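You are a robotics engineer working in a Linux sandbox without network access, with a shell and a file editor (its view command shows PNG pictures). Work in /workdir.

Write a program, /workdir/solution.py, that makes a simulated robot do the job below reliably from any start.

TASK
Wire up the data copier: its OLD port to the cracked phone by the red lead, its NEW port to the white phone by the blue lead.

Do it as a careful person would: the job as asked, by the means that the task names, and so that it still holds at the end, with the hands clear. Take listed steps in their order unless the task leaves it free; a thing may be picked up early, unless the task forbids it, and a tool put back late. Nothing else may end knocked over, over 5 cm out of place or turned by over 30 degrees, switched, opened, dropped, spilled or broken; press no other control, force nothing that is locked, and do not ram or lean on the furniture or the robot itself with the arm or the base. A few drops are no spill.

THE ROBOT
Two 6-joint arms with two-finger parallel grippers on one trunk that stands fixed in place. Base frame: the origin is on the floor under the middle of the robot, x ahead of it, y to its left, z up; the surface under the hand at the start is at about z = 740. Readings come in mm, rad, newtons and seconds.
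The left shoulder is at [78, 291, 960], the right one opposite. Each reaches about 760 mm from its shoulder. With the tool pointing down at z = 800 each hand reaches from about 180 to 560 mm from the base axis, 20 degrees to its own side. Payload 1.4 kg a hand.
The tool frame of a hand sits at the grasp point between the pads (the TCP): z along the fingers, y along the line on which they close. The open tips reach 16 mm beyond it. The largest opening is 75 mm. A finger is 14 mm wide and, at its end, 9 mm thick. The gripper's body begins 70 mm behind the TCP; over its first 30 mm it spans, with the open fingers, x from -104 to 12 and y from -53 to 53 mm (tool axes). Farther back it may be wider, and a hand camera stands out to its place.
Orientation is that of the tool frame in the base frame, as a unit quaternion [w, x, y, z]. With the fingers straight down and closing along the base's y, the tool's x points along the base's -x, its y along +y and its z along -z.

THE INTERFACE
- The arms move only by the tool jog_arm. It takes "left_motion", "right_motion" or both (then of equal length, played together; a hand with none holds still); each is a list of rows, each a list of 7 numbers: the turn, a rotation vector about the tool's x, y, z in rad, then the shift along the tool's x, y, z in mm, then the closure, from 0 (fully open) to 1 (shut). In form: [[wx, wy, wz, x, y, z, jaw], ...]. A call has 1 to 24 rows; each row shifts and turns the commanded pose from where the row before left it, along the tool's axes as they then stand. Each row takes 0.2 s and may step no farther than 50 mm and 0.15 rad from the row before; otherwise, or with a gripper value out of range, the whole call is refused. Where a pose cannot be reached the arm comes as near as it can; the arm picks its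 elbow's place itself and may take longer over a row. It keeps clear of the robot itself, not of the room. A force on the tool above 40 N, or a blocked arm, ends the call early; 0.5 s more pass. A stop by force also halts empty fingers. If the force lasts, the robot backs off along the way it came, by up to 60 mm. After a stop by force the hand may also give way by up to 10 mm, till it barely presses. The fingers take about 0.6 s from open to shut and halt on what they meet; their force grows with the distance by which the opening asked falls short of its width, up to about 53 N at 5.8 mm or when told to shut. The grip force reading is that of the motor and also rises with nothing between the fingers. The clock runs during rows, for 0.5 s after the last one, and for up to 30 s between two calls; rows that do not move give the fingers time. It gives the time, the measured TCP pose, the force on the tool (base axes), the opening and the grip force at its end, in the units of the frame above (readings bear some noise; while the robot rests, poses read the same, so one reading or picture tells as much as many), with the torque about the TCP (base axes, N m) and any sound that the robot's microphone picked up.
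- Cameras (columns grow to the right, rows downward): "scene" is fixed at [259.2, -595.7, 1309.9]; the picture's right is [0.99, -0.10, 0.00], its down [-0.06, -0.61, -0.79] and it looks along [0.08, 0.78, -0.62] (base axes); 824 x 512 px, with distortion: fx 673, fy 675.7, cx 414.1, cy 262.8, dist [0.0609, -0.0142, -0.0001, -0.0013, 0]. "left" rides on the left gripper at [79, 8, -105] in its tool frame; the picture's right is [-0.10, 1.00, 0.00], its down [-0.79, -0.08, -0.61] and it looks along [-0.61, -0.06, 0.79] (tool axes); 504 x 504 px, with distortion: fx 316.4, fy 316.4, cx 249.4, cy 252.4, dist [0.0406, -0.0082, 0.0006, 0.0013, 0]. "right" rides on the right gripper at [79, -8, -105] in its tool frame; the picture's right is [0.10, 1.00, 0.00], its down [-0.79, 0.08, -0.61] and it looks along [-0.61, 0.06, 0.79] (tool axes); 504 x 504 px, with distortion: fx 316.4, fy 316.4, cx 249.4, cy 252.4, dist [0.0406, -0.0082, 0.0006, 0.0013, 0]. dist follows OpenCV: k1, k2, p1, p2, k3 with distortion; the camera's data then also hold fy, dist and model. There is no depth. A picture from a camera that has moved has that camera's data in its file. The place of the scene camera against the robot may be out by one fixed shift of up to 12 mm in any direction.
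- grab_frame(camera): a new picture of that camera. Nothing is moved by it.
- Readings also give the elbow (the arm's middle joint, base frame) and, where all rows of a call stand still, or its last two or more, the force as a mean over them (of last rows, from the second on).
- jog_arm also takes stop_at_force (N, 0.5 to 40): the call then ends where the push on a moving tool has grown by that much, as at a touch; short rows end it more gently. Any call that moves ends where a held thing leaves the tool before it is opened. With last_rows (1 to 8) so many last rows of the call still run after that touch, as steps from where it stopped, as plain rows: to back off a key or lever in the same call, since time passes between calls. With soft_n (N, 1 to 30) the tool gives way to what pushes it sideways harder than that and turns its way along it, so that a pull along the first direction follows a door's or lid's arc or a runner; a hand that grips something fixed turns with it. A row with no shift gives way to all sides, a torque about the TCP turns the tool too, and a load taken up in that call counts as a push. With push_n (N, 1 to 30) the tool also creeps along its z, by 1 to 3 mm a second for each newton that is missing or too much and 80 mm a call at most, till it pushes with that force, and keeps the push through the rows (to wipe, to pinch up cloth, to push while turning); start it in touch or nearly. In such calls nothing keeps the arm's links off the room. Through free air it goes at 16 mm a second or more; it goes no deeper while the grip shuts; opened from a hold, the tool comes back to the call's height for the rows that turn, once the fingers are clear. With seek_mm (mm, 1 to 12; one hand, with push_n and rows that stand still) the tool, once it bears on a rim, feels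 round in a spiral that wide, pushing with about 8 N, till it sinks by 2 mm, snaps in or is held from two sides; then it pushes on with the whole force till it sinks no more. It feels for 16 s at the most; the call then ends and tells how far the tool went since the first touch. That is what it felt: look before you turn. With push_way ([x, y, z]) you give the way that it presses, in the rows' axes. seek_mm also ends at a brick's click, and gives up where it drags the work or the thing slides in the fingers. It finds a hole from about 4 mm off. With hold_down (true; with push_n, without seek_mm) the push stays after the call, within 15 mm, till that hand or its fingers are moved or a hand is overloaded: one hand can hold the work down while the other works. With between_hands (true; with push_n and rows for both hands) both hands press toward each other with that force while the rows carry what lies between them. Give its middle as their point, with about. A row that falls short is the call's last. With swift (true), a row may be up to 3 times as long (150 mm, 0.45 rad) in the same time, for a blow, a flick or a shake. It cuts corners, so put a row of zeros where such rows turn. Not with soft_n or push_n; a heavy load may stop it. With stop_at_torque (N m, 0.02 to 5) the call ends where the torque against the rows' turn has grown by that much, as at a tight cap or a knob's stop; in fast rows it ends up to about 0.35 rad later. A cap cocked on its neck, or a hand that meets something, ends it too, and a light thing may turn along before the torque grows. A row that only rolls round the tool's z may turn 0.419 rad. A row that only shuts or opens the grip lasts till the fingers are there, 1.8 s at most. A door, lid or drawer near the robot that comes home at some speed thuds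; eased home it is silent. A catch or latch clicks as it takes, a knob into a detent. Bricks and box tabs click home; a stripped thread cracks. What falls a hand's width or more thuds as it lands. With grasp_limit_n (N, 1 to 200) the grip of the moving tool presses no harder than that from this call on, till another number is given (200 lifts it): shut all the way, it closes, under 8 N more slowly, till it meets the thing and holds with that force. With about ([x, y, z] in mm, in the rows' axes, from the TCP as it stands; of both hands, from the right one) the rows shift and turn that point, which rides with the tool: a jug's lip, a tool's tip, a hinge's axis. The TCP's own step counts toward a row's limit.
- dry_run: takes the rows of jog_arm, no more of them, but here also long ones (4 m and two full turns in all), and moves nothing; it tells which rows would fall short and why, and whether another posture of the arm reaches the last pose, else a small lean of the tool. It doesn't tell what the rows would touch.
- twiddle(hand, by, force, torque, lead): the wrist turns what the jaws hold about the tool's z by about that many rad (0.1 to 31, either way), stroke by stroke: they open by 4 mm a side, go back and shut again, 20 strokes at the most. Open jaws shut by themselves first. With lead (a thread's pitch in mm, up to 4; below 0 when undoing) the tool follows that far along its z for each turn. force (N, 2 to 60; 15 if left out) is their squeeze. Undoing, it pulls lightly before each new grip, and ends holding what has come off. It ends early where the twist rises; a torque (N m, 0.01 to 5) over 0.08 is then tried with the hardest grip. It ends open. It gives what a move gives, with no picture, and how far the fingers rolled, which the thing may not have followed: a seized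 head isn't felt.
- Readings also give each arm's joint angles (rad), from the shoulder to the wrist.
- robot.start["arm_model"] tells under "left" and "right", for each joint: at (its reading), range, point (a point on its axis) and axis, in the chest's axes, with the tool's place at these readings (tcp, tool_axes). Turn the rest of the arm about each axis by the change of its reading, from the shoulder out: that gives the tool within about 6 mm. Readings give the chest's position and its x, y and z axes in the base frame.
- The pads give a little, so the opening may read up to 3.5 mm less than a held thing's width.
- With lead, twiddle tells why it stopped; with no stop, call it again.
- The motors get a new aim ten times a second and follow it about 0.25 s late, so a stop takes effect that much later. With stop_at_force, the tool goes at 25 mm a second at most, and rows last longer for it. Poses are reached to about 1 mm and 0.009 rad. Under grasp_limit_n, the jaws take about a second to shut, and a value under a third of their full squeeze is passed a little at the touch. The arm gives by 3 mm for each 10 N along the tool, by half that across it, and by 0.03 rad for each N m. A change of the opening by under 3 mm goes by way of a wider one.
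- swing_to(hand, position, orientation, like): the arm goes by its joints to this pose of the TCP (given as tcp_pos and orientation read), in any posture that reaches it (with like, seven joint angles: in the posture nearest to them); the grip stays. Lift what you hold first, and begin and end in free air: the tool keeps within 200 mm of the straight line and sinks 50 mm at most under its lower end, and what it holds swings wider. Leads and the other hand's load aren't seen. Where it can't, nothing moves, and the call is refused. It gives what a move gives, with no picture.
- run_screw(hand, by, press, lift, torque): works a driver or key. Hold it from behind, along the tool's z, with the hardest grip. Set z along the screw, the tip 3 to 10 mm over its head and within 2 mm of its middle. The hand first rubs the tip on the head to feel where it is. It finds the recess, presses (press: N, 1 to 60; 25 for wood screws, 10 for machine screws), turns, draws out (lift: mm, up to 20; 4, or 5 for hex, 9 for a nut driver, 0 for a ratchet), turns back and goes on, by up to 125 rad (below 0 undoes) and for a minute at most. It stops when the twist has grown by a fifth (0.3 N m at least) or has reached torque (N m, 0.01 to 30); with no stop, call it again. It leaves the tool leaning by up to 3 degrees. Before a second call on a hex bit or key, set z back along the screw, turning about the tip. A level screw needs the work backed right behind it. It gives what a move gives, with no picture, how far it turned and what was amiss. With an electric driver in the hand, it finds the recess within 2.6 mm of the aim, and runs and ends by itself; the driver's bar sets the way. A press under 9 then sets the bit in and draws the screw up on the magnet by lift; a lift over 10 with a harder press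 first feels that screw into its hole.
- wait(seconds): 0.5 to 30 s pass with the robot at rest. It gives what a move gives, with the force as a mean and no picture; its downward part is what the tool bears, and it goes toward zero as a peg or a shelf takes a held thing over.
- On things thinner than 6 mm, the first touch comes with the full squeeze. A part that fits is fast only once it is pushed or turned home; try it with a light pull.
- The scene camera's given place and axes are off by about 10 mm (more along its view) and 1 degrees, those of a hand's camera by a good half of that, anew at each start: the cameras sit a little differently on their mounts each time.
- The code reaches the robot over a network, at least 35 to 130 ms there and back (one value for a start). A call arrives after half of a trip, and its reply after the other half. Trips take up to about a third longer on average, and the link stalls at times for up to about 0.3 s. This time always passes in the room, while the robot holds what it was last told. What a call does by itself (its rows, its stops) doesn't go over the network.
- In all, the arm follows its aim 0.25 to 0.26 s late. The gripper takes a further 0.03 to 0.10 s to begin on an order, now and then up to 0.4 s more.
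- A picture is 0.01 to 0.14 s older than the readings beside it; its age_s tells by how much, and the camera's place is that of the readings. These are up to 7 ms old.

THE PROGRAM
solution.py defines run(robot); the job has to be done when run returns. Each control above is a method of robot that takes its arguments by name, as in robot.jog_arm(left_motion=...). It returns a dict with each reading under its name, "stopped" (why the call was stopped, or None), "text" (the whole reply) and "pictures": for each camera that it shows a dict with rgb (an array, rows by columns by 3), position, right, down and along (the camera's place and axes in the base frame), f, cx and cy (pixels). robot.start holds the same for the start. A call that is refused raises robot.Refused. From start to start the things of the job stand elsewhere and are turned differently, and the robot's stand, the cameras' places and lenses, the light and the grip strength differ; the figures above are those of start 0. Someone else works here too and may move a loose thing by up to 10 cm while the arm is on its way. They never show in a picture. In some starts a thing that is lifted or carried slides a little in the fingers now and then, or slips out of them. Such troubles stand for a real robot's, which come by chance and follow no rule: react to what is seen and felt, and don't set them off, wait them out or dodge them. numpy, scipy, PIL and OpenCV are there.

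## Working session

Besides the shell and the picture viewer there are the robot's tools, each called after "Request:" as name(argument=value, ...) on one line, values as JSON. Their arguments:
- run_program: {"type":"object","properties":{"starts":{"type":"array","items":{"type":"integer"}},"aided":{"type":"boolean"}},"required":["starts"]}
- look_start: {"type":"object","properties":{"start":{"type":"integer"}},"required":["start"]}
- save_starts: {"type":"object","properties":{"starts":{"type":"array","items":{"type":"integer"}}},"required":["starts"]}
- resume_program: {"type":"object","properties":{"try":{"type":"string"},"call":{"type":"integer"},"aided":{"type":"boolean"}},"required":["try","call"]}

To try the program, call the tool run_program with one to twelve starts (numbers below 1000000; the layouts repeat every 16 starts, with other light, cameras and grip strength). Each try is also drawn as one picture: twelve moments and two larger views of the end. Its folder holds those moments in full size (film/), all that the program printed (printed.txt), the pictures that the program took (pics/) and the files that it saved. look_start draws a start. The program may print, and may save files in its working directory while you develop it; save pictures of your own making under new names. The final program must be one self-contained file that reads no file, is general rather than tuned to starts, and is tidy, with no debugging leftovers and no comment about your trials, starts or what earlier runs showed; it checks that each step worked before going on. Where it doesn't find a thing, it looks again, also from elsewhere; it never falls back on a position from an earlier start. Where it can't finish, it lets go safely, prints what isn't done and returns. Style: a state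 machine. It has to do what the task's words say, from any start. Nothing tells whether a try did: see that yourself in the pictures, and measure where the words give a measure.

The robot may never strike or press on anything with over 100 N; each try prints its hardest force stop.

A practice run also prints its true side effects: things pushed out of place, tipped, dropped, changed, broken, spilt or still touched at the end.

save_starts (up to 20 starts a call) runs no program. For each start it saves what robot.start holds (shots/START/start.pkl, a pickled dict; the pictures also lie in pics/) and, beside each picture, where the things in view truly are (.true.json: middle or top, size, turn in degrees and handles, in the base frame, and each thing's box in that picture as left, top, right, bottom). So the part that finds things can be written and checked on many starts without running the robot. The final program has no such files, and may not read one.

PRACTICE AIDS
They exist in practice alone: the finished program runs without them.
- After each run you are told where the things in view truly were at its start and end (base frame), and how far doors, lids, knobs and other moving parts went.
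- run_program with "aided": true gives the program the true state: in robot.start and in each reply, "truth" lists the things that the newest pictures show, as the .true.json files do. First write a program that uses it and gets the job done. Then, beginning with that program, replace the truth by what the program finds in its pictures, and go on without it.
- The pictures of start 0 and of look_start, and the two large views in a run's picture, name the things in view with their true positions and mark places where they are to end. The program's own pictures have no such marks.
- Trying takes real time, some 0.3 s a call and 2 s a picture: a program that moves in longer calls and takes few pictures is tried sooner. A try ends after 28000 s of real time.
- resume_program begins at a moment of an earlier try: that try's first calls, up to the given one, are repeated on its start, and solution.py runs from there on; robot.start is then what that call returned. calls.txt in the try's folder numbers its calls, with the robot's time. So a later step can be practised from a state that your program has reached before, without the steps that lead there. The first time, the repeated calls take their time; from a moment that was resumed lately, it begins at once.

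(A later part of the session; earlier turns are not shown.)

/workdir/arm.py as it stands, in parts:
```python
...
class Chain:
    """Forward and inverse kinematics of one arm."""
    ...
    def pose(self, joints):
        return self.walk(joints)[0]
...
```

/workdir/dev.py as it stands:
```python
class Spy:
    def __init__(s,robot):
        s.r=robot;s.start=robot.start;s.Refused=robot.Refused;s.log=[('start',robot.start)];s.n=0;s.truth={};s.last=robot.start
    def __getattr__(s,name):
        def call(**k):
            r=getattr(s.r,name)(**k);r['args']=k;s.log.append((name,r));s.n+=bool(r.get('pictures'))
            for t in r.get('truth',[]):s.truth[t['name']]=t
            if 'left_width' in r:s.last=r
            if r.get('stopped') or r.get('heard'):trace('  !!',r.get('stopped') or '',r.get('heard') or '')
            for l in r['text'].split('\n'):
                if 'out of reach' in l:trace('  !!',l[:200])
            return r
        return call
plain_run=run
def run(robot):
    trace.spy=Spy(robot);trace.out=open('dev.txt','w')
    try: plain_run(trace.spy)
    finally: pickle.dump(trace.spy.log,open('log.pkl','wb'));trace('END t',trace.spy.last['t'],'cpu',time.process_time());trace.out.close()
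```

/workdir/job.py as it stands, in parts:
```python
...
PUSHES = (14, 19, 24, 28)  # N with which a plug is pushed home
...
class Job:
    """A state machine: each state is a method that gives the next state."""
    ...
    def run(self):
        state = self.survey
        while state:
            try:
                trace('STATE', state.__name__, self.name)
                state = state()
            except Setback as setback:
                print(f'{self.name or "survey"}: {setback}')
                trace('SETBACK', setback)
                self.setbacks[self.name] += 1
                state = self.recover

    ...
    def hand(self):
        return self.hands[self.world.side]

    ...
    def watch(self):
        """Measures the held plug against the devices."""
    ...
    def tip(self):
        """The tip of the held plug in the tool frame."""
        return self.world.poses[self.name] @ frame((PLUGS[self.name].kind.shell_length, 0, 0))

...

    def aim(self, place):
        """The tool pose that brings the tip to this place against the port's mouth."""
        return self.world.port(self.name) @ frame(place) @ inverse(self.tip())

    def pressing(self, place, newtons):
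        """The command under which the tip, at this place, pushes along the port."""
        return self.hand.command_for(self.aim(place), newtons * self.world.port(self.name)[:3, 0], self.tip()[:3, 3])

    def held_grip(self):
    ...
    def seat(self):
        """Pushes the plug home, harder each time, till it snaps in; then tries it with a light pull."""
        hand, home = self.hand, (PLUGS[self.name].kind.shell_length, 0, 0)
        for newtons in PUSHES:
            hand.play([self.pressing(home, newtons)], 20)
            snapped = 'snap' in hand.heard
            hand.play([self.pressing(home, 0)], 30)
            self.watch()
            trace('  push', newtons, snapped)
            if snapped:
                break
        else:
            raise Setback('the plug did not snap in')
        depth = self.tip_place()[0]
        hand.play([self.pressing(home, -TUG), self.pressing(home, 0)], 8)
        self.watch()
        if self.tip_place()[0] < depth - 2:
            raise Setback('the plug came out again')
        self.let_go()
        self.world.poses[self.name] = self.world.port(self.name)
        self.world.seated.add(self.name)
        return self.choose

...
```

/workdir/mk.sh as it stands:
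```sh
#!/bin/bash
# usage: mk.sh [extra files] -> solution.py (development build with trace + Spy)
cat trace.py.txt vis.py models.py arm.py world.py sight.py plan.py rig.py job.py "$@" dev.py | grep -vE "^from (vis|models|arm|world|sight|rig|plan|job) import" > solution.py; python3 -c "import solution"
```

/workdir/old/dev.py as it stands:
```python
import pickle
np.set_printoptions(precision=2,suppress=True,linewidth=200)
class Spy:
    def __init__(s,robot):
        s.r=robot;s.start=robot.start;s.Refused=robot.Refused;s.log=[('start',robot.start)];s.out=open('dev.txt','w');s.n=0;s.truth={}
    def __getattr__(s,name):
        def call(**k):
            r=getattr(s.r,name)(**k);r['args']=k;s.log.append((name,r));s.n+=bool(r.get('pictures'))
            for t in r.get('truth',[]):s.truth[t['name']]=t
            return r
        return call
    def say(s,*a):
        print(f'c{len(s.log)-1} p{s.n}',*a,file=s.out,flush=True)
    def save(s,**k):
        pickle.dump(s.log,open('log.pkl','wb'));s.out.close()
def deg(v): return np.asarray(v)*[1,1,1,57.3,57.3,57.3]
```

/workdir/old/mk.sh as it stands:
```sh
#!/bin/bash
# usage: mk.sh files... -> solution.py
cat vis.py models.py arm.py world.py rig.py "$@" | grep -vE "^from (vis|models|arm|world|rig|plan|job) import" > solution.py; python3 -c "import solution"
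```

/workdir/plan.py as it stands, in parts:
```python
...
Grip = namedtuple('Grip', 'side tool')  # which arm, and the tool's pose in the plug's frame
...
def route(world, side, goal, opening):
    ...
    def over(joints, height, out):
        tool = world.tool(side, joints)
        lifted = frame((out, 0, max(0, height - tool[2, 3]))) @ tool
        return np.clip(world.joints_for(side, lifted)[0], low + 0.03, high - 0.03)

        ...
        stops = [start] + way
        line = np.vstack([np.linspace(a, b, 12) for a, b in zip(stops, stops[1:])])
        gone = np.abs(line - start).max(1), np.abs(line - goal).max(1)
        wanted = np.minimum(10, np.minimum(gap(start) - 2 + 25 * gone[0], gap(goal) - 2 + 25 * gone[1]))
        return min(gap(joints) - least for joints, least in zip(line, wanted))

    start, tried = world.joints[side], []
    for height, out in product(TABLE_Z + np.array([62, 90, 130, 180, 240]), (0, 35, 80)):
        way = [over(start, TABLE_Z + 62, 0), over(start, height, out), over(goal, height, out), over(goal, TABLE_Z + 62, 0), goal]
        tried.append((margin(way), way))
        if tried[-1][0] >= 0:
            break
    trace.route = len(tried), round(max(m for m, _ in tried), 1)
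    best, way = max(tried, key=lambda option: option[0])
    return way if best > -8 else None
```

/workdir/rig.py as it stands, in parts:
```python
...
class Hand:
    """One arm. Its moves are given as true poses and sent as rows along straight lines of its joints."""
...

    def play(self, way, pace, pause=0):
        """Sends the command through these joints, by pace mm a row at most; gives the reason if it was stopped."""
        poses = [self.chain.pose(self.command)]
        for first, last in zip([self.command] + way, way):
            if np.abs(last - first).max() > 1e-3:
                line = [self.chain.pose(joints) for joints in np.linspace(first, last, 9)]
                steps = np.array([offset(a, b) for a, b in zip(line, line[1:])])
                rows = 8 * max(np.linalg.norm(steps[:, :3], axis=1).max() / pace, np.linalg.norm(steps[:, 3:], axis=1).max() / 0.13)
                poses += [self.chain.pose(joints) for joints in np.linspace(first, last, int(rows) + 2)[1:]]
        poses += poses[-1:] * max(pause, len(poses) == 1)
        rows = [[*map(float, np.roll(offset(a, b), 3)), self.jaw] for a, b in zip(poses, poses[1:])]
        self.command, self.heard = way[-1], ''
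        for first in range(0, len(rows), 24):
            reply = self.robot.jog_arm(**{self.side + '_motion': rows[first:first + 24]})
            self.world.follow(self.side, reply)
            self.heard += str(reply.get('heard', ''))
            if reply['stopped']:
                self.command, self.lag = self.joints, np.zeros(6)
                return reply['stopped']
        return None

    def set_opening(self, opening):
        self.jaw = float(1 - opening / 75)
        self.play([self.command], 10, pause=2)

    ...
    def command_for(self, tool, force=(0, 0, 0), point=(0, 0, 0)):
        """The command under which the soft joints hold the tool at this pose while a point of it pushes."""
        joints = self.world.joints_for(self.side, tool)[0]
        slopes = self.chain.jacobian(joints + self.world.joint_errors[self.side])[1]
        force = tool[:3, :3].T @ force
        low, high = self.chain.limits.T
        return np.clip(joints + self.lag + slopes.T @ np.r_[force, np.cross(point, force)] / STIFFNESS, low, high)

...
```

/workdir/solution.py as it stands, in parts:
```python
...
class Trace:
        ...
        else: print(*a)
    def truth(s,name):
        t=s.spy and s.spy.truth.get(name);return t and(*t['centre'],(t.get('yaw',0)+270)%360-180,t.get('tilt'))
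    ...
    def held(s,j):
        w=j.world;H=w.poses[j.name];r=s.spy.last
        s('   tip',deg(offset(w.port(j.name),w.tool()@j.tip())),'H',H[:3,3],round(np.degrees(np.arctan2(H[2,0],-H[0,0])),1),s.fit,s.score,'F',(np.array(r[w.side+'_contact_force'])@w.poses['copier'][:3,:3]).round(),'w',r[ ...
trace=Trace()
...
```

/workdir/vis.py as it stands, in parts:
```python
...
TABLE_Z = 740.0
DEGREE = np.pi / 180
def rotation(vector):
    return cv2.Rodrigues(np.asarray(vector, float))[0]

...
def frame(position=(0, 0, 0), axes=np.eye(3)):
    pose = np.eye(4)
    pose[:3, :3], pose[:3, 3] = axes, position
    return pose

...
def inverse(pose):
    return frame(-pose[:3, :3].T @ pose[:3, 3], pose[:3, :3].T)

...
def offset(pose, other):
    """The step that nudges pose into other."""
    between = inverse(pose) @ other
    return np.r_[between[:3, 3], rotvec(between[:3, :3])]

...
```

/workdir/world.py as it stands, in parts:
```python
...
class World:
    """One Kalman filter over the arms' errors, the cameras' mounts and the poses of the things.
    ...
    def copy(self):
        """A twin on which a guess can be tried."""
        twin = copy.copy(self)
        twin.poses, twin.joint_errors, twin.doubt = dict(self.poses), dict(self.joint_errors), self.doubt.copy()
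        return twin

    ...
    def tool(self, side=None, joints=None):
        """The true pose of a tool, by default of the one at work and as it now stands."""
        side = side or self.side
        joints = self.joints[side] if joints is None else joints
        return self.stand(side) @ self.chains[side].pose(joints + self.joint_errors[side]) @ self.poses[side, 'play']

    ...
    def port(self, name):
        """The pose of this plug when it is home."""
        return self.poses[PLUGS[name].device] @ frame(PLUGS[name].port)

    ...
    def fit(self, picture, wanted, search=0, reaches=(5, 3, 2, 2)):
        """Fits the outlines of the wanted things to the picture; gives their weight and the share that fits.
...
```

```bash
cd /workdir && python3 - <<'EOF'
import re
s=open('rig.py').read()
s=s.replace('''    def play(self, way, pace, pause=0):
        """Sends the command through these joints, by pace mm a row at most; gives the reason if it was stopped."""
        poses = [self.chain.pose(self.command)]
        for first, last in zip([self.command] + way, way):
            if np.abs(last - first).max() > 1e-3:
                line = [self.chain.pose(joints) for joints in np.linspace(first, last, 9)]
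                steps = np.array([offset(a, b) for a, b in zip(line, line[1:])])
                rows = 8 * max(np.linalg.norm(steps[:, :3], axis=1).max() / pace, np.linalg.norm(steps[:, 3:], axis=1).max() / 0.13)
                poses += [self.chain.pose(joints) for joints in np.linspace(first, last, int(rows) + 2)[1:]]
        poses += poses[-1:] * max(pause, len(poses) == 1)
''','''    def play(self, way, pace):
        """Sends the command through these joints, by pace mm a row at most; gives the reason if it was stopped."""
        poses = [self.chain.pose(self.command)]
        for first, last in zip([self.command] + way, way):
            line = [self.chain.pose(joints) for joints in np.linspace(first, last, 9)]
            steps = np.array([offset(a, b) for a, b in zip(line, line[1:])])
            rows = 8 * max(np.linalg.norm(steps[:, :3], axis=1).max() / pace, np.linalg.norm(steps[:, 3:], axis=1).max() / 0.13)
            poses += [self.chain.pose(joints) for joints in np.linspace(first, last, int(rows) + 2)[1:]]
''')
s=s.replace("self.play([self.command], 10, pause=2)","self.play([self.command] * 2, 10)")
open('rig.py','w').write(s)
s=open('job.py').read()
s=s.replace('''    def aim(self, place):
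        """The tool pose that brings the tip to this place against the port's mouth."""
        return self.world.port(self.name) @ frame(place) @ inverse(self.tip())

    def pressing(self, place, newtons):
        """The command under which the tip, at this place, pushes along the port."""
        return self.hand.command_for(self.aim(place), newtons * self.world.port(self.name)[:3, 0], self.tip()[:3, 3])
''','''    def aim(self, place, lean=(0, 0)):
        """The tool pose that brings the tip to this place against the port's mouth, leaning down and left by these degrees."""
        return self.world.port(self.name) @ frame(place, rotation(np.r_[0, lean] * DEGREE)) @ inverse(self.tip())

    def pressing(self, place, newtons, lean=(0, 0)):
        """The command under which the tip, at this place, pushes along the port."""
        return self.hand.command_for(self.aim(place, lean), newtons * self.world.port(self.name)[:3, 0], self.tip()[:3, 3])
''')
s=s.replace('''        for newtons in PUSHES:
            hand.play([self.pressing(home, newtons)], 20)
            snapped = 'snap' in hand.heard
            hand.play([self.pressing(home, 0)], 30)
            self.watch()
            trace('  push', newtons, snapped)
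''','''        for newtons, pitch in product((11, 15, 19), (0, -2, 2, -4, 4)):
            hand.play([self.pressing(home, newtons, (pitch, 0))] * 4 + [self.pressing(home, 0)], 30)
            snapped = 'snap' in hand.heard
            trace('  push', newtons, pitch, snapped)
            self.watch()
''')
open('job.py','w').write(s)
s=open('plan.py').read()
s=s.replace("way = [over(start, TABLE_Z + 62, 0), over(start, height, out), over(goal, height, out), over(goal, TABLE_Z + 62, 0), goal]",
"way = [over(start, TABLE_Z + 62, 0), over(start, height, out), over(goal, height, out), over(goal, TABLE_Z + 62, 0), goal]")
open('plan.py','w').write(s)
EOF
./mk.sh
```

```text
(no output)
```

Request:
run_program(starts=[3,9], aided=true)

```text
start 3: the program ran to its end; ended at 114 s after 67 calls; force stops 0; side effects: wc red lead a is still touched; picture: runs/009_start3/film.png
truly, at the start (base frame, mm): red data lead middle [463.0, 50.0, 742.0]; wide red plug middle [459.0, -65.0, 744.0], turned -130.0 degrees; small red plug middle [575.0, 37.0, 744.0], turned -148.0 degrees; blue data lead middle [221.0, -202.0, 742.0]; wide blue plug middle [336.0, -191.0, 744.0], turned -136.0 degrees; small blue plug middle [240.0, -313.0, 744.0], turned -118.0 degrees; mailer left inner wall middle [164.0, -338.0, 741.0], turned to 0.0 degrees (shut 90.0, open 0.0); mailer left wall top middle [139.0, -363.0, 741.0], turned to 0.0 degrees (shut 90.0, open 0.0); mailer left outer wall middle [114.0, -388.0, 741.0], turned to -0.0 degrees (shut 90.0, open 0.0); mailer left back ear middle [168.0, -458.0, 741.0], turned to 0.0 degrees (shut 90.0, open 0.0); mailer left lid wing middle [224.0, -527.0, 741.0], turned to 0.0 degrees (shut 90.0, open 0.0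)
truly, at the end (base frame, mm): red data lead middle [453.0, 5.0, 756.0]; wide red plug middle [454.0, -126.0, 780.0], turned -135.0 degrees; small red plug middle [572.0, 32.0, 744.0], turned -126.0 degrees; blue data lead middle [221.0, -202.0, 742.0]; wide blue plug middle [336.0, -191.0, 744.0], turned -136.0 degrees; small blue plug middle [240.0, -313.0, 744.0], turned -118.0 degrees; mailer right lid wing middle [67.0, -684.0, 741.0], turned to 0.0 degrees (shut 90.0, open 0.0); mailer right back ear middle [-2.0, -628.0, 741.0], turned to 0.0 degrees (shut 90.0, open 0.0); mailer lid middle [146.0, -606.0, 741.0], turned to -0.0 degrees (shut 90.0, open 0.0); mailer back wall middle [84.0, -544.0, 741.0], turned to -0.0 degrees (shut 90.0, open 0.0); mailer tuck flap middle [205.0, -665.0, 741.0], turned to -0.0 degrees (shut 90.0, open 0.0); mailer leaflet middle [278.0, -809.0, 873.0], turned -135.0 degrees; mailer right outer wall middle [-72.0, -573.0, 741.0], turned to -0.0 degrees (shut 90.0, open 0.0); mailer right wall top middle [-97.0, -599.0, 741.0], turned to 0.0 degrees (shut 90.0, open 0.0); mailer middle [21.0, -481.0, 741.0], turned -135.0 degrees; mailer right inner wall middle [-122.0, -624.0, 741.0], turned to 0.0 degrees (shut 90.0, open 0.0)
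truly, parts that move: mailer left inner wall turns from 90 (shut) to 0 (open) degrees: 0 at the start, 0 to 0 on the way, 0 at the end; mailer left wall top turns from 90 (shut) to 0 (open) degrees: 0 at the start, 0 to 0 on the way, 0 at the end; mailer left outer wall turns from 90 (shut) to 0 (open) degrees: -0 at the start, -0 to -0 on the way, -0 at the end; mailer left back ear turns from 90 (shut) to 0 (open) degrees: 0 at the start, 0 to 0 on the way, 0 at the end; mailer left lid wing turns from 90 (shut) to 0 (open) degrees: 0 at the start, 0 to 0 on the way, 0 at the end; mailer right lid wing turns from 90 (shut) to 0 (open) degrees: 0 at the start, 0 to 0 on the way, 0 at the end; mailer lid turns from 90 (shut) to 0 (open) degrees: -0 at the start, -0 to -0 on the way, -0 at the end; mailer tuck flap turns from 90 (shut) to 0 (open) degrees: -0 at the start, -0 to -0 on the way, -0 at the end
wide red plug: the plug did not snap in

start 9: the program ran to its end; ended at 240 s after 165 calls; force stops 0; side effects: wc blue lead a is still touched; picture: runs/009_start9/film.png
truly, at the start (base frame, mm): red data lead middle [449.0, 81.0, 742.0]; wide red plug middle [516.0, -14.0, 744.0], turned -93.0 degrees; small red plug middle [546.0, 138.0, 744.0], turned -111.0 degrees; blue data lead middle [259.0, -77.0, 742.0]; wide blue plug middle [360.0, -20.0, 744.0], turned -112.0 degrees; small blue plug middle [323.0, -170.0, 744.0], turned -94.0 degrees; mailer left inner wall middle [199.0, -303.0, 741.0], turned to 0.0 degrees (shut 90.0, open 0.0); mailer left wall top middle [174.0, -328.0, 741.0], turned to 0.0 degrees (shut 90.0, open 0.0); mailer left outer wall middle [149.0, -353.0, 741.0], turned to -0.0 degrees (shut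 90.0, open 0.0)
truly, at the end (base frame, mm): red data lead middle [487.0, 22.0, 764.0]; wide red plug middle [491.0, -93.0, 779.0], turned -134.0 degrees; small red plug middle [601.0, 14.0, 774.0], turned -135.0 degrees; blue data lead middle [320.0, -110.0, 756.0]; wide blue plug middle [446.0, -137.0, 780.0], turned -135.0 degrees; small blue plug middle [319.0, -197.0, 744.0], turned -116.0 degrees; mailer right lid wing middle [103.0, -649.0, 741.0], turned to 0.0 degrees (shut 90.0, open 0.0); mailer left inner wall middle [199.0, -303.0, 741.0], turned to 0.0 degrees (shut 90.0, open 0.0); mailer lid middle [181.0, -570.0, 741.0], turned to -0.0 degrees (shut 90.0, open 0.0); label feeder middle [-70.0, -821.0, 777.0], turned -135.0 degrees; mailer leaflet middle [314.0, -773.0, 873.0], turned -135.0 degrees; mailer tuck flap middle [240.0, -630.0, 741.0], turned to -0.0 degrees (shut 90.0, open 0.0); mailer right inner wall middle [-86.0, -588.0, 741.0], turned to 0.0 degrees (shut 90.0, open 0.0); mailer left wall top middle [174.0, -328.0, 741.0], turned to 0.0 degrees (shut 90.0, open 0.0); mailer left outer wall middle [149.0, -353.0, 741.0], turned to -0.0 degrees (shut 90.0, open 0.0); wrapped phone middle [-180.0, -633.0, 748.0], turned -133.0 degrees
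truly, parts that move: mailer left inner wall turns from 90 (shut) to 0 (open) degrees: 0 at the start, 0 to 0 on the way, 0 at the end; mailer left wall top turns from 90 (shut) to 0 (open) degrees: 0 at the start, 0 to 0 on the way, 0 at the end; mailer left outer wall turns from 90 (shut) to 0 (open) degrees: -0 at the start, -0 to -0 on the way, -0 at the end; mailer lid turns from 90 (shut) to 0 (open) degrees: -0 at the start, -0 to -0 on the way, -0 at the end; mailer tuck flap turns from 90 (shut) to 0 (open) degrees: -0 at the start, -0 to -0 on the way, -0 at the end; mailer left lid wing turns from 90 (shut) to 0 (open) degrees: 0 at the start, 0 to 0 on the way, 0 at the end; mailer left back ear turns from 90 (shut) to 0 (open) degrees: 0 at the start, 0 to 0 on the way, 0 at the end; mailer right lid wing turns from 90 (shut) to 0 (open) degrees: 0 at the start, 0 to 0 on the way, 0 at the end
wide blue plug: the plug did not snap in
```

```bash
cd /workdir; sed -n '/STATE enter/,$p' runs/009_start3/dev.txt | sed 's/stopped in row.*/BLOCK/' | cut -c1-110 | paste - - - | cut -c1-170 | head -20; grep -vE "patch|travel|STATE choose|miss|^c[0-9]+ p[0-9]+     [ws]" runs/009_start9/dev.txt | sed 's/stopped in row.*/BLOCK/; s/(6, [0-9]*, //' | cut -c1-125 | head -100
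```

```text
c33 p15 STATE enter wide red plug	c35 p16    tip [ 2.2 -0.2  0.3 -0.  -0.8 -0. ] H [-10.   -0.3  21.1] 27.5 (6, 1008, 0.91) 0.86 F [-3. -1. -1.]	c37 p17    tip [ 5.  -0.2
c37 p17 STATE seat wide red plug	c38 p17   push 11 0 False	c39 p18    tip [ 5.  -0.2  0.2 -0.1  1.6 -0.1] H [-10.   -0.3  21.1] 27.6 (6, 991, 0.9) 0.86 F [-8.  0. -1.] w
c40 p18   push 11 -2 False	c41 p19    tip [ 4.9 -0.1  0.2  0.   2.  -0.1] H [-10.   -0.3  21. ] 27.8 (6, 990, 0.9) 0.87 F [ 5. -0.  2.] w	c42 p19   push 11 2 False
c43 p20    tip [ 4.9 -0.1  0.2 -0.1  1.1 -0.2] H [-10.   -0.3  21.1] 27.7 (6, 988, 0.9) 0.87 F [-5. -1.  1.] w	c44 p20   push 11 -4 False	c45 p21    tip [ 5.1 -0.1  0.2  
c46 p21   push 11 4 False	c47 p22    tip [ 4.8 -0.1  0.2 -0.1  1.1 -0.1] H [-10.   -0.2  21. ] 27.8 (6, 990, 0.89) 0.87 F [-2.  0.  2.] 	c48 p22   push 15 0 False
c49 p23    tip [ 5.2 -0.2  0.3  0.1  1.3 -0.2] H [-10.   -0.3  21.1] 27.7 (6, 995, 0.9) 0.86 F [-10.  -1.   1.	c50 p23   push 15 -2 False	c51 p24    tip [ 5.2 -0.2  0.3  
c52 p24   push 15 2 False	c53 p25    tip [ 5.2 -0.2  0.3 -0.1  0.9 -0.2] H [-9.9 -0.3 21.1] 27.7 (6, 994, 0.91) 0.86 F [ 7. -1.  2.] w 1	c54 p25   push 15 -4 False
c55 p26    tip [ 5.3 -0.2  0.3 -0.   1.3 -0.1] H [-9.9 -0.3 21.1] 27.8 (6, 995, 0.91) 0.86 F [6. 1. 0.] w 15.7	c56 p26   push 15 4 False	c57 p27    tip [ 5.  -0.2  0.3 -0
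c58 p27   push 19 0 False	c59 p28    tip [ 5.5 -0.2  0.4  0.   1.4 -0.3] H [-9.9 -0.3 21.1] 27.8 (6, 1000, 0.9) 0.86 F [8. 0. 3.] w 15.7	c60 p28   push 19 -2 False
c61 p29    tip [ 5.6 -0.2  0.4 -0.   1.  -0.3] H [-9.9 -0.3 21.1] 27.7 (6, 996, 0.9) 0.86 F [ 6. -0.  1.] w 15	c62 p29   push 19 2 False	c63 p30    tip [ 5.6 -0.2  0.4 -0
c64 p30   push 19 -4 False	c65 p31    tip [ 5.6 -0.2  0.4 -0.1  1.6 -0.1] H [-9.8 -0.3 21.2] 27.8 (6, 1001, 0.91) 0.85 F [-7. -1. -0.] w 	c66 p31   push 19 4 False
c67 p32    tip [ 5.6 -0.2  0.4 -0.1  1.2 -0.3] H [-9.7 -0.3 21.2] 27.9 (6, 998, 0.91) 0.86 F [ 4. -1.  1.] w 1	c67 p32 SETBACK the plug did not snap in	c67 p32 STATE reco
c67 p32 END t 114.1 cpu 32.71		
c0 p0 STATE survey None
c0 p0 hand right (108.49999999999997, 0.4331797235023042)
c0 p0 hand left (136.0, 0.8713235294117645)
c4 p1 copier 0.0
c6 p2 copier 0.84
c6 p2 cracked phone 0.89 [ -0.  185.1  -0.   -0.   -0.   -0. ]
c6 p2 white phone 0.91 [  -0.2 -185.1   -0.     0.    -0.    -0.3]
c6 p2 STATE locate wide red plug
c10 p4   grip wide red plug left tilt 28 turn 0 stranded None
c10 p4 STATE grasp wide red plug
c19 p8   width 15.6
c21 p9    tip [-39.1  88.8 -16.9   0.3   0.7  42.2] H [-11.5  -0.1  22.5] 27.8 0.92) 0.88 F [ 5.  1. -1.] w 15.6
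c21 p9 STATE carry wide red plug
c23 p10    tip [-20.5   4.   -1.4  -0.    1.1   0.7] H [-11.3  -0.2  22.5] 28.1 (7, 931, 0.89) 0.91 F [-0. -0. -0.] w 15.6
c25 p11    tip [-17.3   2.5  -2.9   0.    0.2   0.4] H [-11.3  -0.2  22.5] 28.2 0.89) 0.9 F [ 6.  0. -0.] w 15.6
c27 p12    tip [-11.3   1.   -0.9   0.2  -0.4  -0. ] H [-11.3  -0.2  22.5] 28.2 0.89) 0.88 F [-8.  1. -0.] w 15.6
c29 p13    tip [-6.9  0.1  0.5  0.1  1.3 -0.2] H [-11.4  -0.2  22.7] 29.9 0.89) 0.77 F [-4. -0.  1.] w 15.6
c31 p14    tip [-4.2 -0.7 -3.3  0.1  1.  -0.2] H [-11.4  -0.2  22.7] 30.2 0.88) 0.89 F [ 7.  0. -1.] w 15.6
c31 p14 STATE enter wide red plug
c33 p15    tip [ 2.2 -1.3  0.1  0.1 -2.6 -0.1] H [-11.3  -0.2  22.4] 27.9 0.89) 0.86 F [-8.  0.  0.] w 15.6
c35 p16    tip [ 2.5 -1.1  0.1  0.1 -0.7 -0.1] H [-11.3  -0.2  22.4] 27.9 0.89) 0.86 F [-11.  -1.  -1.] w 15.6
c37 p17    tip [ 2.4 -1.   0.1  0.1 -0.4 -0.2] H [-11.3  -0.2  22.4] 28.1 0.89) 0.85 F [-5. -1. -2.] w 15.6
c39 p18    tip [ 2.5 -1.1  0.1 -0.2 -0.4 -0.4] H [-11.3  -0.2  22.4] 27.9 0.88) 0.86 F [-4. -0. -0.] w 15.6
c41 p19    tip [ 2.7 -1.   0.1 -0.5 -0.2 -0.5] H [-11.3  -0.2  22.5] 27.9 0.89) 0.86 F [-6. -1. -1.] w 15.6
c43 p20    tip [ 5.2 -0.4  0.1 -0.6 -1.3 -0.6] H [-11.3  -0.2  22.4] 27.9 0.89) 0.86 F [-11.  -1.  -0.] w 15.6
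c43 p20 STATE seat wide red plug
c44 p20   push 11 0 False
c45 p21    tip [ 8.4 -0.2  0.1 -0.4  0.4  0.1] H [-11.3  -0.2  22.5] 27.9 0.88) 0.88 F [-12.  -1.   1.] w 15.6
c46 p21   push 11 -2 False
c47 p22    tip [ 8.4 -0.2  0.1 -0.   0.3  0.1] H [-11.2  -0.2  22.4] 28.0 0.88) 0.88 F [ 4.  1. -0.] w 15.6
c48 p22   push 11 2 False
c49 p23    tip [ 8.4 -0.2  0.1  0.   0.2 -0. ] H [-11.3  -0.2  22.4] 28.0 0.88) 0.88 F [ 8. -1.  1.] w 15.6
c50 p23   !!  snap
c50 p23   push 11 -4 True
c51 p24    tip [ 8.6 -0.2  0.1 -0.1  0.   0.1] H [-11.2  -0.2  22.5] 28.0 0.88) 0.89 F [ 7.  2. -1.] w 15.6
c53 p25    tip [ 8.6 -0.3  0.1 -0.1 -0.1  0.1] H [-11.2  -0.2  22.5] 27.9 0.87) 0.88 F [-3. -1. -0.] w 15.6
c55 p25 STATE locate small red plug
c57 p26   grip small red plug left tilt 34 turn 0 stranded None
c57 p26 STATE grasp small red plug
c66 p30   width 11.7
c68 p31    tip [-124.    58.8  -11.     0.2    0.4   37.1] H [-8.2 -0.1 22.5] 33.5 0.92) 0.84 F [-1. -1. -1.] w 11.7
c68 p31 STATE carry small red plug
c70 p32    tip [-14.8   6.6  17.9  -0.1  -1.    0.8] H [-8.2 -0.2 22.3] 32.7 0.88) 0.9 F [-3. -2.  1.] w 11.7
c72 p33    tip [-14.5   1.2  -0.4  -0.3   0.6   0.1] H [-8.2 -0.2 22.3] 33.5 0.91) 0.81 F [ 0. -0. -0.] w 11.7
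c74 p34    tip [-11.5  -1.   -0.5  -0.   -0.5  -0.1] H [-8.4 -0.2 22.3] 32.7 0.9) 0.88 F [-1.  0.  1.] w 11.7
c76 p35    tip [-7.6  0.5  1.3  0.2 -0.6 -0. ] H [-8.2 -0.2 22.2] 32.7 0.88) 0.82 F [-3. -1.  0.] w 11.7
c78 p36    tip [-3.9  0.8 -1.4 -0.   0.9 -0.1] H [-8.1 -0.2 22.4] 33.5 0.89) 0.89 F [-4. -1.  0.] w 11.7
c78 p36 STATE enter small red plug
c80 p37    tip [ 1.7  1.1  0.7  0.3 -0.4  0.3] H [-8.2 -0.1 22.3] 32.8 0.87) 0.9 F [-11.  -3.  -1.] w 11.7
c82 p38    tip [ 1.7  1.1  0.7  0.4 -0.4  0.4] H [-8.2 -0.1 22.3] 32.8 0.86) 0.9 F [-4.  0.  2.] w 11.7
c84 p39    tip [ 1.6  1.1  0.8  0.6 -0.3  0.5] H [-8.2 -0.1 22.3] 32.7 0.86) 0.9 F [ 3.  4. -1.] w 11.7
c86 p40    tip [ 1.7  1.1  0.7  0.8 -0.2  0.7] H [-8.2 -0.1 22.3] 32.9 0.87) 0.9 F [-6.  1.  1.] w 11.7
c88 p41    tip [ 1.7  1.1  0.8  1.  -0.4  0.9] H [-8.3 -0.1 22.3] 32.7 0.86) 0.9 F [-2.  2.  3.] w 11.7
c90 p42    tip [ 1.8  1.1  0.7  1.3 -0.5  1.1] H [-8.2 -0.1 22.3] 32.8 0.86) 0.9 F [4. 2. 2.] w 11.7
c92 p43    tip [ 1.9  1.   0.7  1.5 -0.3  1.2] H [-8.2 -0.1 22.3] 32.8 0.87) 0.91 F [-4.  2.  2.] w 11.7
c94 p44    tip [ 3.8  0.5  0.6  1.5 -1.1  1.2] H [-8.3 -0.1 22.3] 32.8 0.85) 0.9 F [-4.  2.  1.] w 11.7
c94 p44 STATE seat small red plug
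c95 p44   push 11 0 False
c96 p45    tip [4.1 0.4 0.8 0.7 1.1 0.8] H [-8.3 -0.1 22.2] 32.7 0.83) 0.9 F [6. 2. 1.] w 11.7
c97 p45   !!  snap
c97 p45   push 11 -2 True
c98 p46    tip [ 7.4  0.1  0.9  0.7 -0.4  0.4] H [-8.3 -0.1 22.2] 32.5 0.84) 0.91 F [-1. -2. -1.] w 11.7
c100 p47    tip [7.5 0.1 0.8 0.3 0.5 0.3] H [-8.3 -0.1 22.2] 32.5 0.81) 0.91 F [-8. -3.  1.] w 11.7
c102 p47 STATE locate wide blue plug
c106 p49   grip wide blue plug left tilt 28 turn 0 stranded None
c106 p49 STATE grasp wide blue plug
c119 p55   width 15.7
c121 p56    tip [-136.5   30.9  -20.7   -0.1    0.1   23.1] H [-10.9  -0.1  21.3] 28.1 0.92) 0.85 F [ 2. -0. -1.] w 15.7
c121 p56 STATE carry wide blue plug
c123 p57    tip [-16.7  -1.6  10.6   0.3  -0.2   0. ] H [-11.   -0.2  21.4] 28.2 0.91) 0.88 F [-2. -1.  1.] w 15.7
c125 p58    tip [-17.1  -1.2   1.9   0.3   1.4   0. ] H [-10.9  -0.2  21.6] 29.7 0.9) 0.89 F [-1.  0.  1.] w 15.7
c127 p59    tip [-13.7   1.8  -5.   -0.1  -1.2   0.3] H [-10.9  -0.2  21.4] 28.2 0.84) 0.91 F [-2. -0. -0.] w 15.7
c129 p60    tip [-4.5  0.9  1.1 -0.1  0.8  0.1] H [-10.9  -0.2  21.6] 29.8 0.89) 0.85 F [-3. -0.  0.] w 15.7
c131 p61    tip [-4.3  0.9 -1.9  0.   0.9 -0.2] H [-10.9  -0.1  21.6] 29.8 0.88) 0.85 F [-3. -0.  1.] w 15.7
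c131 p61 STATE enter wide blue plug
c133 p62    tip [ 2.4  0.3  0.2 -0.2 -3.  -0.1] H [-11.1  -0.2  21.2] 27.5 0.85) 0.87 F [-2.  1.  0.] w 15.7
c135 p63    tip [ 4.9 -0.   0.2 -0.  -1.3 -0.3] H [-11.1  -0.1  21.2] 27.6 0.86) 0.87 F [-16.  -0.  -1.] w 15.7
c135 p63 STATE seat wide blue plug
c136 p63   push 11 0 False
c137 p64    tip [ 5.2 -0.   0.2  0.   1.  -0.2] H [-11.1  -0.1  21.2] 27.6 0.88) 0.87 F [ 6. -0.  1.] w 15.7
c138 p64   push 11 -2 False
c139 p65    tip [ 5.2  0.   0.2 -0.1  1.1 -0. ] H [-11.1  -0.1  21.2] 27.7 0.88) 0.87 F [6. 1. 2.] w 15.7
c140 p65   push 11 2 False
c141 p66    tip [ 5.1  0.   0.2 -0.1  0.3 -0.1] H [-11.1  -0.1  21.2] 27.6 0.89) 0.87 F [ 8. -1.  1.] w 15.7
c142 p66   push 11 -4 False
c143 p67    tip [ 5.3  0.1  0.2 -0.1  0.5  0. ] H [-11.   -0.1  21.2] 27.7 0.88) 0.87 F [-9.  0. -0.] w 15.7
c144 p67   push 11 4 False
c145 p68    tip [ 4.8  0.1  0.1 -0.1  1.7 -0. ] H [-11.   -0.1  21.3] 27.5 0.88) 0.86 F [-0.  1.  3.] w 15.7
c146 p68   push 15 0 False
c147 p69    tip [ 5.3  0.1  0.2 -0.1  1.5 -0.1] H [-11.   -0.1  21.3] 27.5 0.88) 0.86 F [-1. -1.  2.] w 15.7
c148 p69   push 15 -2 False
c149 p70    tip [ 5.4  0.1  0.2 -0.   0.9 -0.2] H [-11.   -0.1  21.3] 27.7 0.88) 0.87 F [-12.  -0.   1.] w 15.7
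c150 p70   push 15 2 False
c151 p71    tip [ 5.4  0.1  0.2 -0.1  0.8 -0.3] H [-11.   -0.1  21.3] 27.6 0.87) 0.86 F [ 6. -1.  2.] w 15.7
c152 p71   push 15 -4 False
c153 p72    tip [ 5.5  0.2  0.3 -0.1  1.1  0. ] H [-11.   -0.2  21.3] 27.5 0.89) 0.86 F [ 6. -0. -0.] w 15.7
c154 p72   push 15 4 False
c155 p73    tip [ 5.3  0.2  0.3 -0.2  1.  -0.3] H [-11.   -0.1  21.4] 27.4 0.89) 0.86 F [-2. -0.  2.] w 15.7
c156 p73   push 19 0 False
c157 p74    tip [ 5.6  0.2  0.3 -0.1  1.5  0. ] H [-11.   -0.1  21.3] 27.6 0.88) 0.87 F [-2. -0.  1.] w 15.7
```

```bash
cd /workdir && sed -n '1,4p;36,39p' runs/009_start3/calls.txt | cut -c1-100; python3 - <<'EOF'
s=open('/workdir/dev.py').read()
s=s.replace('''plain_run=run
def run(robot):
    trace.spy=Spy(robot);trace.out=open('dev.txt','w')
    try: plain_run(trace.spy)
    finally: pickle.dump(trace.spy.log,open('log.pkl','wb'));''','''plain_run=run
def thaw(robot,run,call):
    """The job as it stood at that call of an earlier run."""
    import glob
    st=pickle.load(open(glob.glob(f'/workdir/runs/{run}*')[0]+'/states.pkl','rb'))[call]
    j=Job.__new__(Job);vars(j).update(st['job']);j.robot=robot;j.world=w=World.__new__(World);vars(w).update(st['world'])
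    w.chains={}
    for k,v in st['chains'].items():w.chains[k]=Chain.__new__(Chain);vars(w.chains[k]).update(v)
    j.hands={}
    for k,v in st['hands'].items():j.hands[k]=Hand(robot,w,k);vars(j.hands[k]).update(v)
    j.grip=j.grip and Grip(*j.grip)
    return j,st['state']
def run(robot):
    trace.spy=Spy(robot);trace.out=open('dev.txt','w')
    try: plain_run(trace.spy)
    finally: pickle.dump(trace.spy.log,open('log.pkl','wb'));pickle.dump(trace.states,open('states.pkl','wb'));''')
open('/workdir/dev.py','w').write(s)
s=open('/workdir/trace.py.txt').read()
s=s.replace('''    def truth(s,name):''','''    states={}
    def state(s,j,state):
        import copy
        s('STATE',state.__name__,j.name)
        if not s.spy:return
        job={k:v for k,v in vars(j).items() if k not in('robot','world','hands')};job['grip']=j.grip and tuple(j.grip)
        s.states[len(s.spy.log)-1]=copy.deepcopy(dict(state=state.__name__,job=job,world={k:v for k,v in vars(j.world).items() if k!='chains'},chains={k:vars(c) for k,c in j.world.chains.items()},hands={k:{a:b for a,b in vars(h).items() if a not in('robot','world','chain')} for k,h in j.hands.items()}))
    def truth(s,name):''')
s=s.replace("'H',H[:3,3],round(np.degrees(np.arctan2(H[2,0],-H[0,0])),1),s.fit,s.score,'F',(np.array(r[w.side+'_contact_force'])@w.poses['copier'][:3,:3]).round(),'w',r[w.side+'_width'])",
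"'H',H[[0,2],3],round(np.degrees(np.arctan2(H[2,0],-H[0,0])),1),s.fit[2],s.score,'F',(np.array(r[w.side+'_contact_force'])@w.poses['copier'][:3,:3]).round(),((np.array(r[w.side+'_ft_torque'])-np.cross(w.tool()[:3,:3]@j.tip()[:3,3]/1000,r[w.side+'_contact_force']))@w.poses['copier'][:3,:3]*10).round()[1:])")
open('/workdir/trace.py.txt','w').write(s)
s=open('/workdir/job.py').read()
s=s.replace("trace('STATE', state.__name__, self.name)","trace.state(self, state)")
open('/workdir/job.py','w').write(s)
s=open('/workdir/dev.py').read()
s=s.replace("trace('  !!',r.get('stopped') or '',r.get('heard') or '')","trace('  !!',(r.get('stopped') or '').replace('stopped in ','').replace('the commanded pose is now the measured one',''),r.get('heard') or '')")
open('/workdir/dev.py','w').write(s)
EOF
cat > x1.py <<'EOF'
def seat(self):
    hand=self.hand;w=self.world;R=w.port(self.name)[:3,:3]
    def cmd(F,fy=0,fz=0,p=0,y=0): return hand.command_for(self.aim((6,0,0),(p,y)),R@(F,fy,fz),self.tip()[:3,3])
    for a in [(0,),(0,0,4),(0,0,-4),(0,4,0),(0,-4,0),(0,0,0,5),(0,0,0,-5),(0,0,0,0,5),(0,0,0,0,-5),(0,),(4,),(8,),(8,0,-3),(8,0,-6),(8,0,3),(8,0,6),(8,0,0),(8,3,0),(8,-3,0),(8,0,0,-6),(8,0,0,6),(11,0,-3),(11,0,-6),(0,)]:
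        hand.play([cmd(*a)],20);trace(a);self.watch()
    return None
Job.seat=seat
EOF
./mk.sh x1.py
```

```text
1 6.0 s jog_arm
2 6.8 s jog_arm
3 9.7 s jog_arm
4 9.8 s grab_frame
36 53.0 s jog_arm
37 53.1 s grab_frame
38 56.0 s jog_arm
39 56.1 s grab_frame
```

Request:
run_program(starts=[3])

```text
start 3: the program ran to its end; ended at 120 s after 81 calls; force stops 0; side effects: wc red lead a is still touched; picture: runs/010_start3/film.png
truly, at the start (base frame, mm): red data lead middle [463.0, 50.0, 742.0]; wide red plug middle [459.0, -65.0, 744.0], turned -130.0 degrees; small red plug middle [575.0, 37.0, 744.0], turned -148.0 degrees; blue data lead middle [221.0, -202.0, 742.0]; wide blue plug middle [336.0, -191.0, 744.0], turned -136.0 degrees; small blue plug middle [240.0, -313.0, 744.0], turned -118.0 degrees; mailer left inner wall middle [164.0, -338.0, 741.0], turned to 0.0 degrees (shut 90.0, open 0.0); mailer left wall top middle [139.0, -363.0, 741.0], turned to 0.0 degrees (shut 90.0, open 0.0); mailer left outer wall middle [114.0, -388.0, 741.0], turned to -0.0 degrees (shut 90.0, open 0.0); mailer left back ear middle [168.0, -458.0, 741.0], turned to 0.0 degrees (shut 90.0, open 0.0); mailer left lid wing middle [224.0, -527.0, 741.0], turned to 0.0 degrees (shut 90.0, open 0.0)
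truly, at the end (base frame, mm): red data lead middle [452.0, 4.0, 755.0]; wide red plug middle [455.0, -127.0, 780.0], turned -135.0 degrees; small red plug middle [572.0, 31.0, 744.0], turned -125.0 degrees; blue data lead middle [221.0, -202.0, 742.0]; wide blue plug middle [336.0, -191.0, 744.0], turned -136.0 degrees; small blue plug middle [240.0, -313.0, 744.0], turned -118.0 degrees; mailer right lid wing middle [67.0, -684.0, 741.0], turned to 0.0 degrees (shut 90.0, open 0.0); mailer right back ear middle [-2.0, -628.0, 741.0], turned to 0.0 degrees (shut 90.0, open 0.0); mailer lid middle [146.0, -606.0, 741.0], turned to -0.0 degrees (shut 90.0, open 0.0); mailer back wall middle [84.0, -544.0, 741.0], turned to -0.0 degrees (shut 90.0, open 0.0); mailer tuck flap middle [205.0, -665.0, 741.0], turned to -0.0 degrees (shut 90.0, open 0.0); mailer leaflet middle [278.0, -809.0, 873.0], turned -135.0 degrees; mailer right outer wall middle [-72.0, -573.0, 741.0], turned to -0.0 degrees (shut 90.0, open 0.0); mailer right wall top middle [-97.0, -599.0, 741.0], turned to 0.0 degrees (shut 90.0, open 0.0); mailer middle [21.0, -481.0, 741.0], turned -135.0 degrees; mailer right inner wall middle [-122.0, -624.0, 741.0], turned to 0.0 degrees (shut 90.0, open 0.0)
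truly, parts that move: mailer left inner wall turns from 90 (shut) to 0 (open) degrees: 0 at the start, 0 to 0 on the way, 0 at the end; mailer left wall top turns from 90 (shut) to 0 (open) degrees: 0 at the start, 0 to 0 on the way, 0 at the end; mailer left outer wall turns from 90 (shut) to 0 (open) degrees: -0 at the start, -0 to -0 on the way, -0 at the end; mailer left back ear turns from 90 (shut) to 0 (open) degrees: 0 at the start, 0 to 0 on the way, 0 at the end; mailer left lid wing turns from 90 (shut) to 0 (open) degrees: 0 at the start, 0 to 0 on the way, 0 at the end; mailer right lid wing turns from 90 (shut) to 0 (open) degrees: 0 at the start, 0 to 0 on the way, 0 at the end; mailer lid turns from 90 (shut) to 0 (open) degrees: -0 at the start, -0 to -0 on the way, -0 at the end; mailer tuck flap turns from 90 (shut) to 0 (open) degrees: -0 at the start, -0 to -0 on the way, -0 at the end
```

```bash
cd /workdir; sed -n '/STATE carry/,$p' runs/010_start3/dev.txt | sed 's/^c[0-9]* p[0-9]* *//' | awk '/^\(/{printf "%-20s",$0;next}{print}' | cut -c1-150
```

```text
STATE carry wide red plug
travel left (1, np.float64(4.0)) err [ 3.5  1.7  2.2 -0.1 -0.3 -0.2]
tip [-19.    3.5   5.5   0.1  -0.    0.4] H [-11.4  22.4] 28.2 0.91 0.78 F [-1. -1.  0.] [-1.  0.]
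tip [-17.9   2.4  -3.8  -0.   -0.    0.3] H [-11.3  22.3] 28.1 0.92 0.92 F [ 0. -0.  0.] [0. 0.]
tip [-11.6  -0.4  -0.2   0.1   0.1  -0.1] H [-11.4  22.4] 28.6 0.92 0.9 F [-2. -1. -0.] [-1.  0.]
tip [-6.3 -0.7  1.   0.1 -0.3 -0.1] H [-11.4  22.4] 28.1 0.92 0.79 F [-6.  1.  0.] [-1. -0.]
tip [-4.1 -1.1  0.1  0.1 -0.3 -0.2] H [-11.4  22.3] 28.0 0.92 0.79 F [-5. -1.  0.] [-1.  0.]
STATE enter wide red plug
tip [ 3.  -0.7  0.5  0.1  0.4 -0.1] H [-11.2  22.5] 28.6 0.91 0.87 F [-6. -0.  1.] [-0.  0.]
!! row 4 (left hand): the arm was blocked;  
tip [ 4.6 -0.4  0.6 -0.  -1.3  0.1] H [-11.1  22.5] 27.8 0.92 0.85 F [-0.  0.  0.] [1. 0.]
STATE seat wide red plug
(0,)                tip [ 4.6 -0.3  0.6  0.1  0.1  0.1] H [-11.1  22.4] 27.9 0.91 0.86 F [-11.  -0.  -1.] [-3.  1.]
(0, 0, 4)           tip [ 4.5 -0.3  0.6 -0.1  0.2  0. ] H [-11.1  22.4] 27.9 0.92 0.86 F [-8.  0. -4.] [-2.  0.]
(0, 0, -4)          tip [ 4.5 -0.3  0.6 -0.1  0.2 -0. ] H [-11.1  22.4] 28.0 0.91 0.86 F [-8. -1.  4.] [-1.  1.]
(0, 4, 0)           tip [ 4.5 -0.4  0.6 -0.1  0.3  0.1] H [-11.1  22.4] 27.9 0.92 0.85 F [ 5. -5.  1.] [2. 1.]
(0, -4, 0)          not registered (8, 962, 0.45)
tip [ 4.7 -8.9  1.  -1.1  1.5 -0.7] H [-11.2  22.6] 29.4 0.45 0.86 F [8. 3. 0.] [ 1. -1.]
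(0, 0, 0, 5)        tip [ 4.5 -0.3  0.3 -0.4  4.9 -0. ] H [-11.2  22.6] 28.8 0.9 0.87 F [-11.  -1.   0.] [-2. -1.]
(0, 0, 0, -5)       tip [ 4.2 -0.3  0.7 -0.7 -5.2  0. ] H [-11.1  22.4] 27.9 0.91 0.86 F [ 5. -1.  2.] [2. 0.]
(0, 0, 0, 0, 5)     tip [ 4.1 -0.2  0.7 -0.2 -0.   4.6] H [-11.1  22.5] 27.8 0.91 0.86 F [-8.  0. -1.] [-2. -1.]
(0, 0, 0, 0, -5)    tip [ 4.2 -0.4  0.6  0.4  0.4 -4.5] H [-11.1  22.4] 27.9 0.91 0.86 F [-9. -1.  2.] [-2.  1.]
(0,)                tip [ 4.1 -0.3  0.6 -0.6  0.3 -0.3] H [-11.1  22.4] 27.9 0.91 0.86 F [ 3. -1.  1.] [ 1. -0.]
(4,)                tip [ 4.2 -0.3  0.5 -0.4  0.4 -0.1] H [-11.1  22.5] 28.0 0.92 0.86 F [-8.  1.  1.] [-2. -0.]
(8,)                tip [ 4.8 -0.3  0.5 -0.4  0.4 -0.1] H [-11.1  22.5] 27.9 0.92 0.86 F [-19.  -0.   0.] [-2. -0.]
(8, 0, -3)          tip [ 4.8 -0.3  0.5 -0.   0.6 -0.1] H [-11.   22.5] 27.9 0.91 0.86 F [ 1. -0.  2.] [2. 0.]
(8, 0, -6)          tip [ 4.9 -0.3  0.5  0.   0.3  0.1] H [-11.1  22.5] 27.9 0.91 0.86 F [-15.   0.   5.] [-1. -1.]
!! row 4 (left hand): the arm was blocked;  
(8, 0, 3)           tip [ 5.  -0.3  0.6 -0.   0.1  0. ] H [-11.1  22.5] 27.9 0.93 0.85 F [ 1. -1. -0.] [ 0. -0.]
!! row 6 (left hand): the arm was blocked;  
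(8, 0, 6)           tip [ 4.6 -0.3  0.6  0.1  0.6  0.1] H [-11.1  22.5] 27.9 0.91 0.86 F [ 1. -1.  0.] [1. 0.]
(8, 0, 0)           tip [ 4.9 -0.3  0.6 -0.   0.1  0.1] H [-11.1  22.4] 27.9 0.91 0.85 F [-15.  -0.  -0.] [-2. -0.]
!! row 2 (left hand): the arm was blocked;  
(8, 3, 0)           tip [ 4.9 -0.3  0.5 -0.2  0.3  0.1] H [-11.   22.5] 27.9 0.92 0.85 F [-0.  0.  1.] [-0. -0.]
(8, -3, 0)          tip [ 5.1 -0.3  0.5 -0.2 -0.1 -0.1] H [-11.   22.5] 27.9 0.92 0.85 F [-15.   1.   0.] [-2.  0.]
!! row 2 (left hand): the arm was blocked;  
(8, 0, 0, -6)       tip [ 5.2 -0.3  0.7 -0.3 -5.6 -0.1] H [-11.   22.5] 27.9 0.93 0.86 F [-1. -1.  1.] [ 1. -0.]
(8, 0, 0, 6)        tip [ 5.7 -0.3  0.3  0.1  5.8 -0.1] H [-10.9  22.5] 28.0 0.89 0.85 F [-11.  -1.  -0.] [-2.  0.]
(11, 0, -3)         tip [ 5.9 -0.3  0.5 -0.1 -0.  -0.1] H [-11.   22.5] 27.9 0.91 0.85 F [ 0. -1.  4.] [2. 0.]
(11, 0, -6)         tip [ 5.9 -0.3  0.5 -0.1 -0.3 -0.1] H [-11.   22.5] 27.9 0.9 0.86 F [-7. -2.  5.] [1. 1.]
(0,)                tip [ 5.9 -0.3  0.6 -0.1 -0.3 -0.2] H [-11.   22.5] 27.9 0.9 0.84 F [ 6. -1. -0.] [ 1. -0.]
END t 119.4 cpu 52.72
```

```bash
cd /workdir && grep -n "STATE seat" runs/010_start3/dev.txt; cat > x1.py <<'EOF'
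def run(robot):
    self,_=thaw(robot,'010',35)
    hand=self.hand;w=self.world;R=w.port(self.name)[:3,:3]
    def cmd(F,r=0,p=0,y=0): return hand.command_for(w.port(self.name)@frame((6,0,0),rotation(np.array([r,p,y])*DEGREE))@inverse(self.tip()),R@(F,0,0),self.tip()[:3,3])
    for a in [(0,),(0,3),(0,-3),(0,6),(0,-6),(10,0),(10,2),(10,-2),(10,4),(10,-4),(15,0),(15,3),(15,-3),(20,0),(25,0)]:
        hand.play([cmd(*a)]*4+([cmd(0,*a[1:])] if a[0] else []),30);trace(a);self.watch()
EOF
./mk.sh x1.py; python3 -c "
import pickle;print(pickle.load(open('/workdir/runs/010_start3/states.pkl','rb')).keys())"
```

```text
50:c33 p15 STATE seat wide red plug
dict_keys([0, 4, 8, 19, 29, 33])
```

```bash
cd /workdir && sed -i "s/'010',35/'010',33/" x1.py && ./mk.sh x1.py
```

```text
(no output)
```

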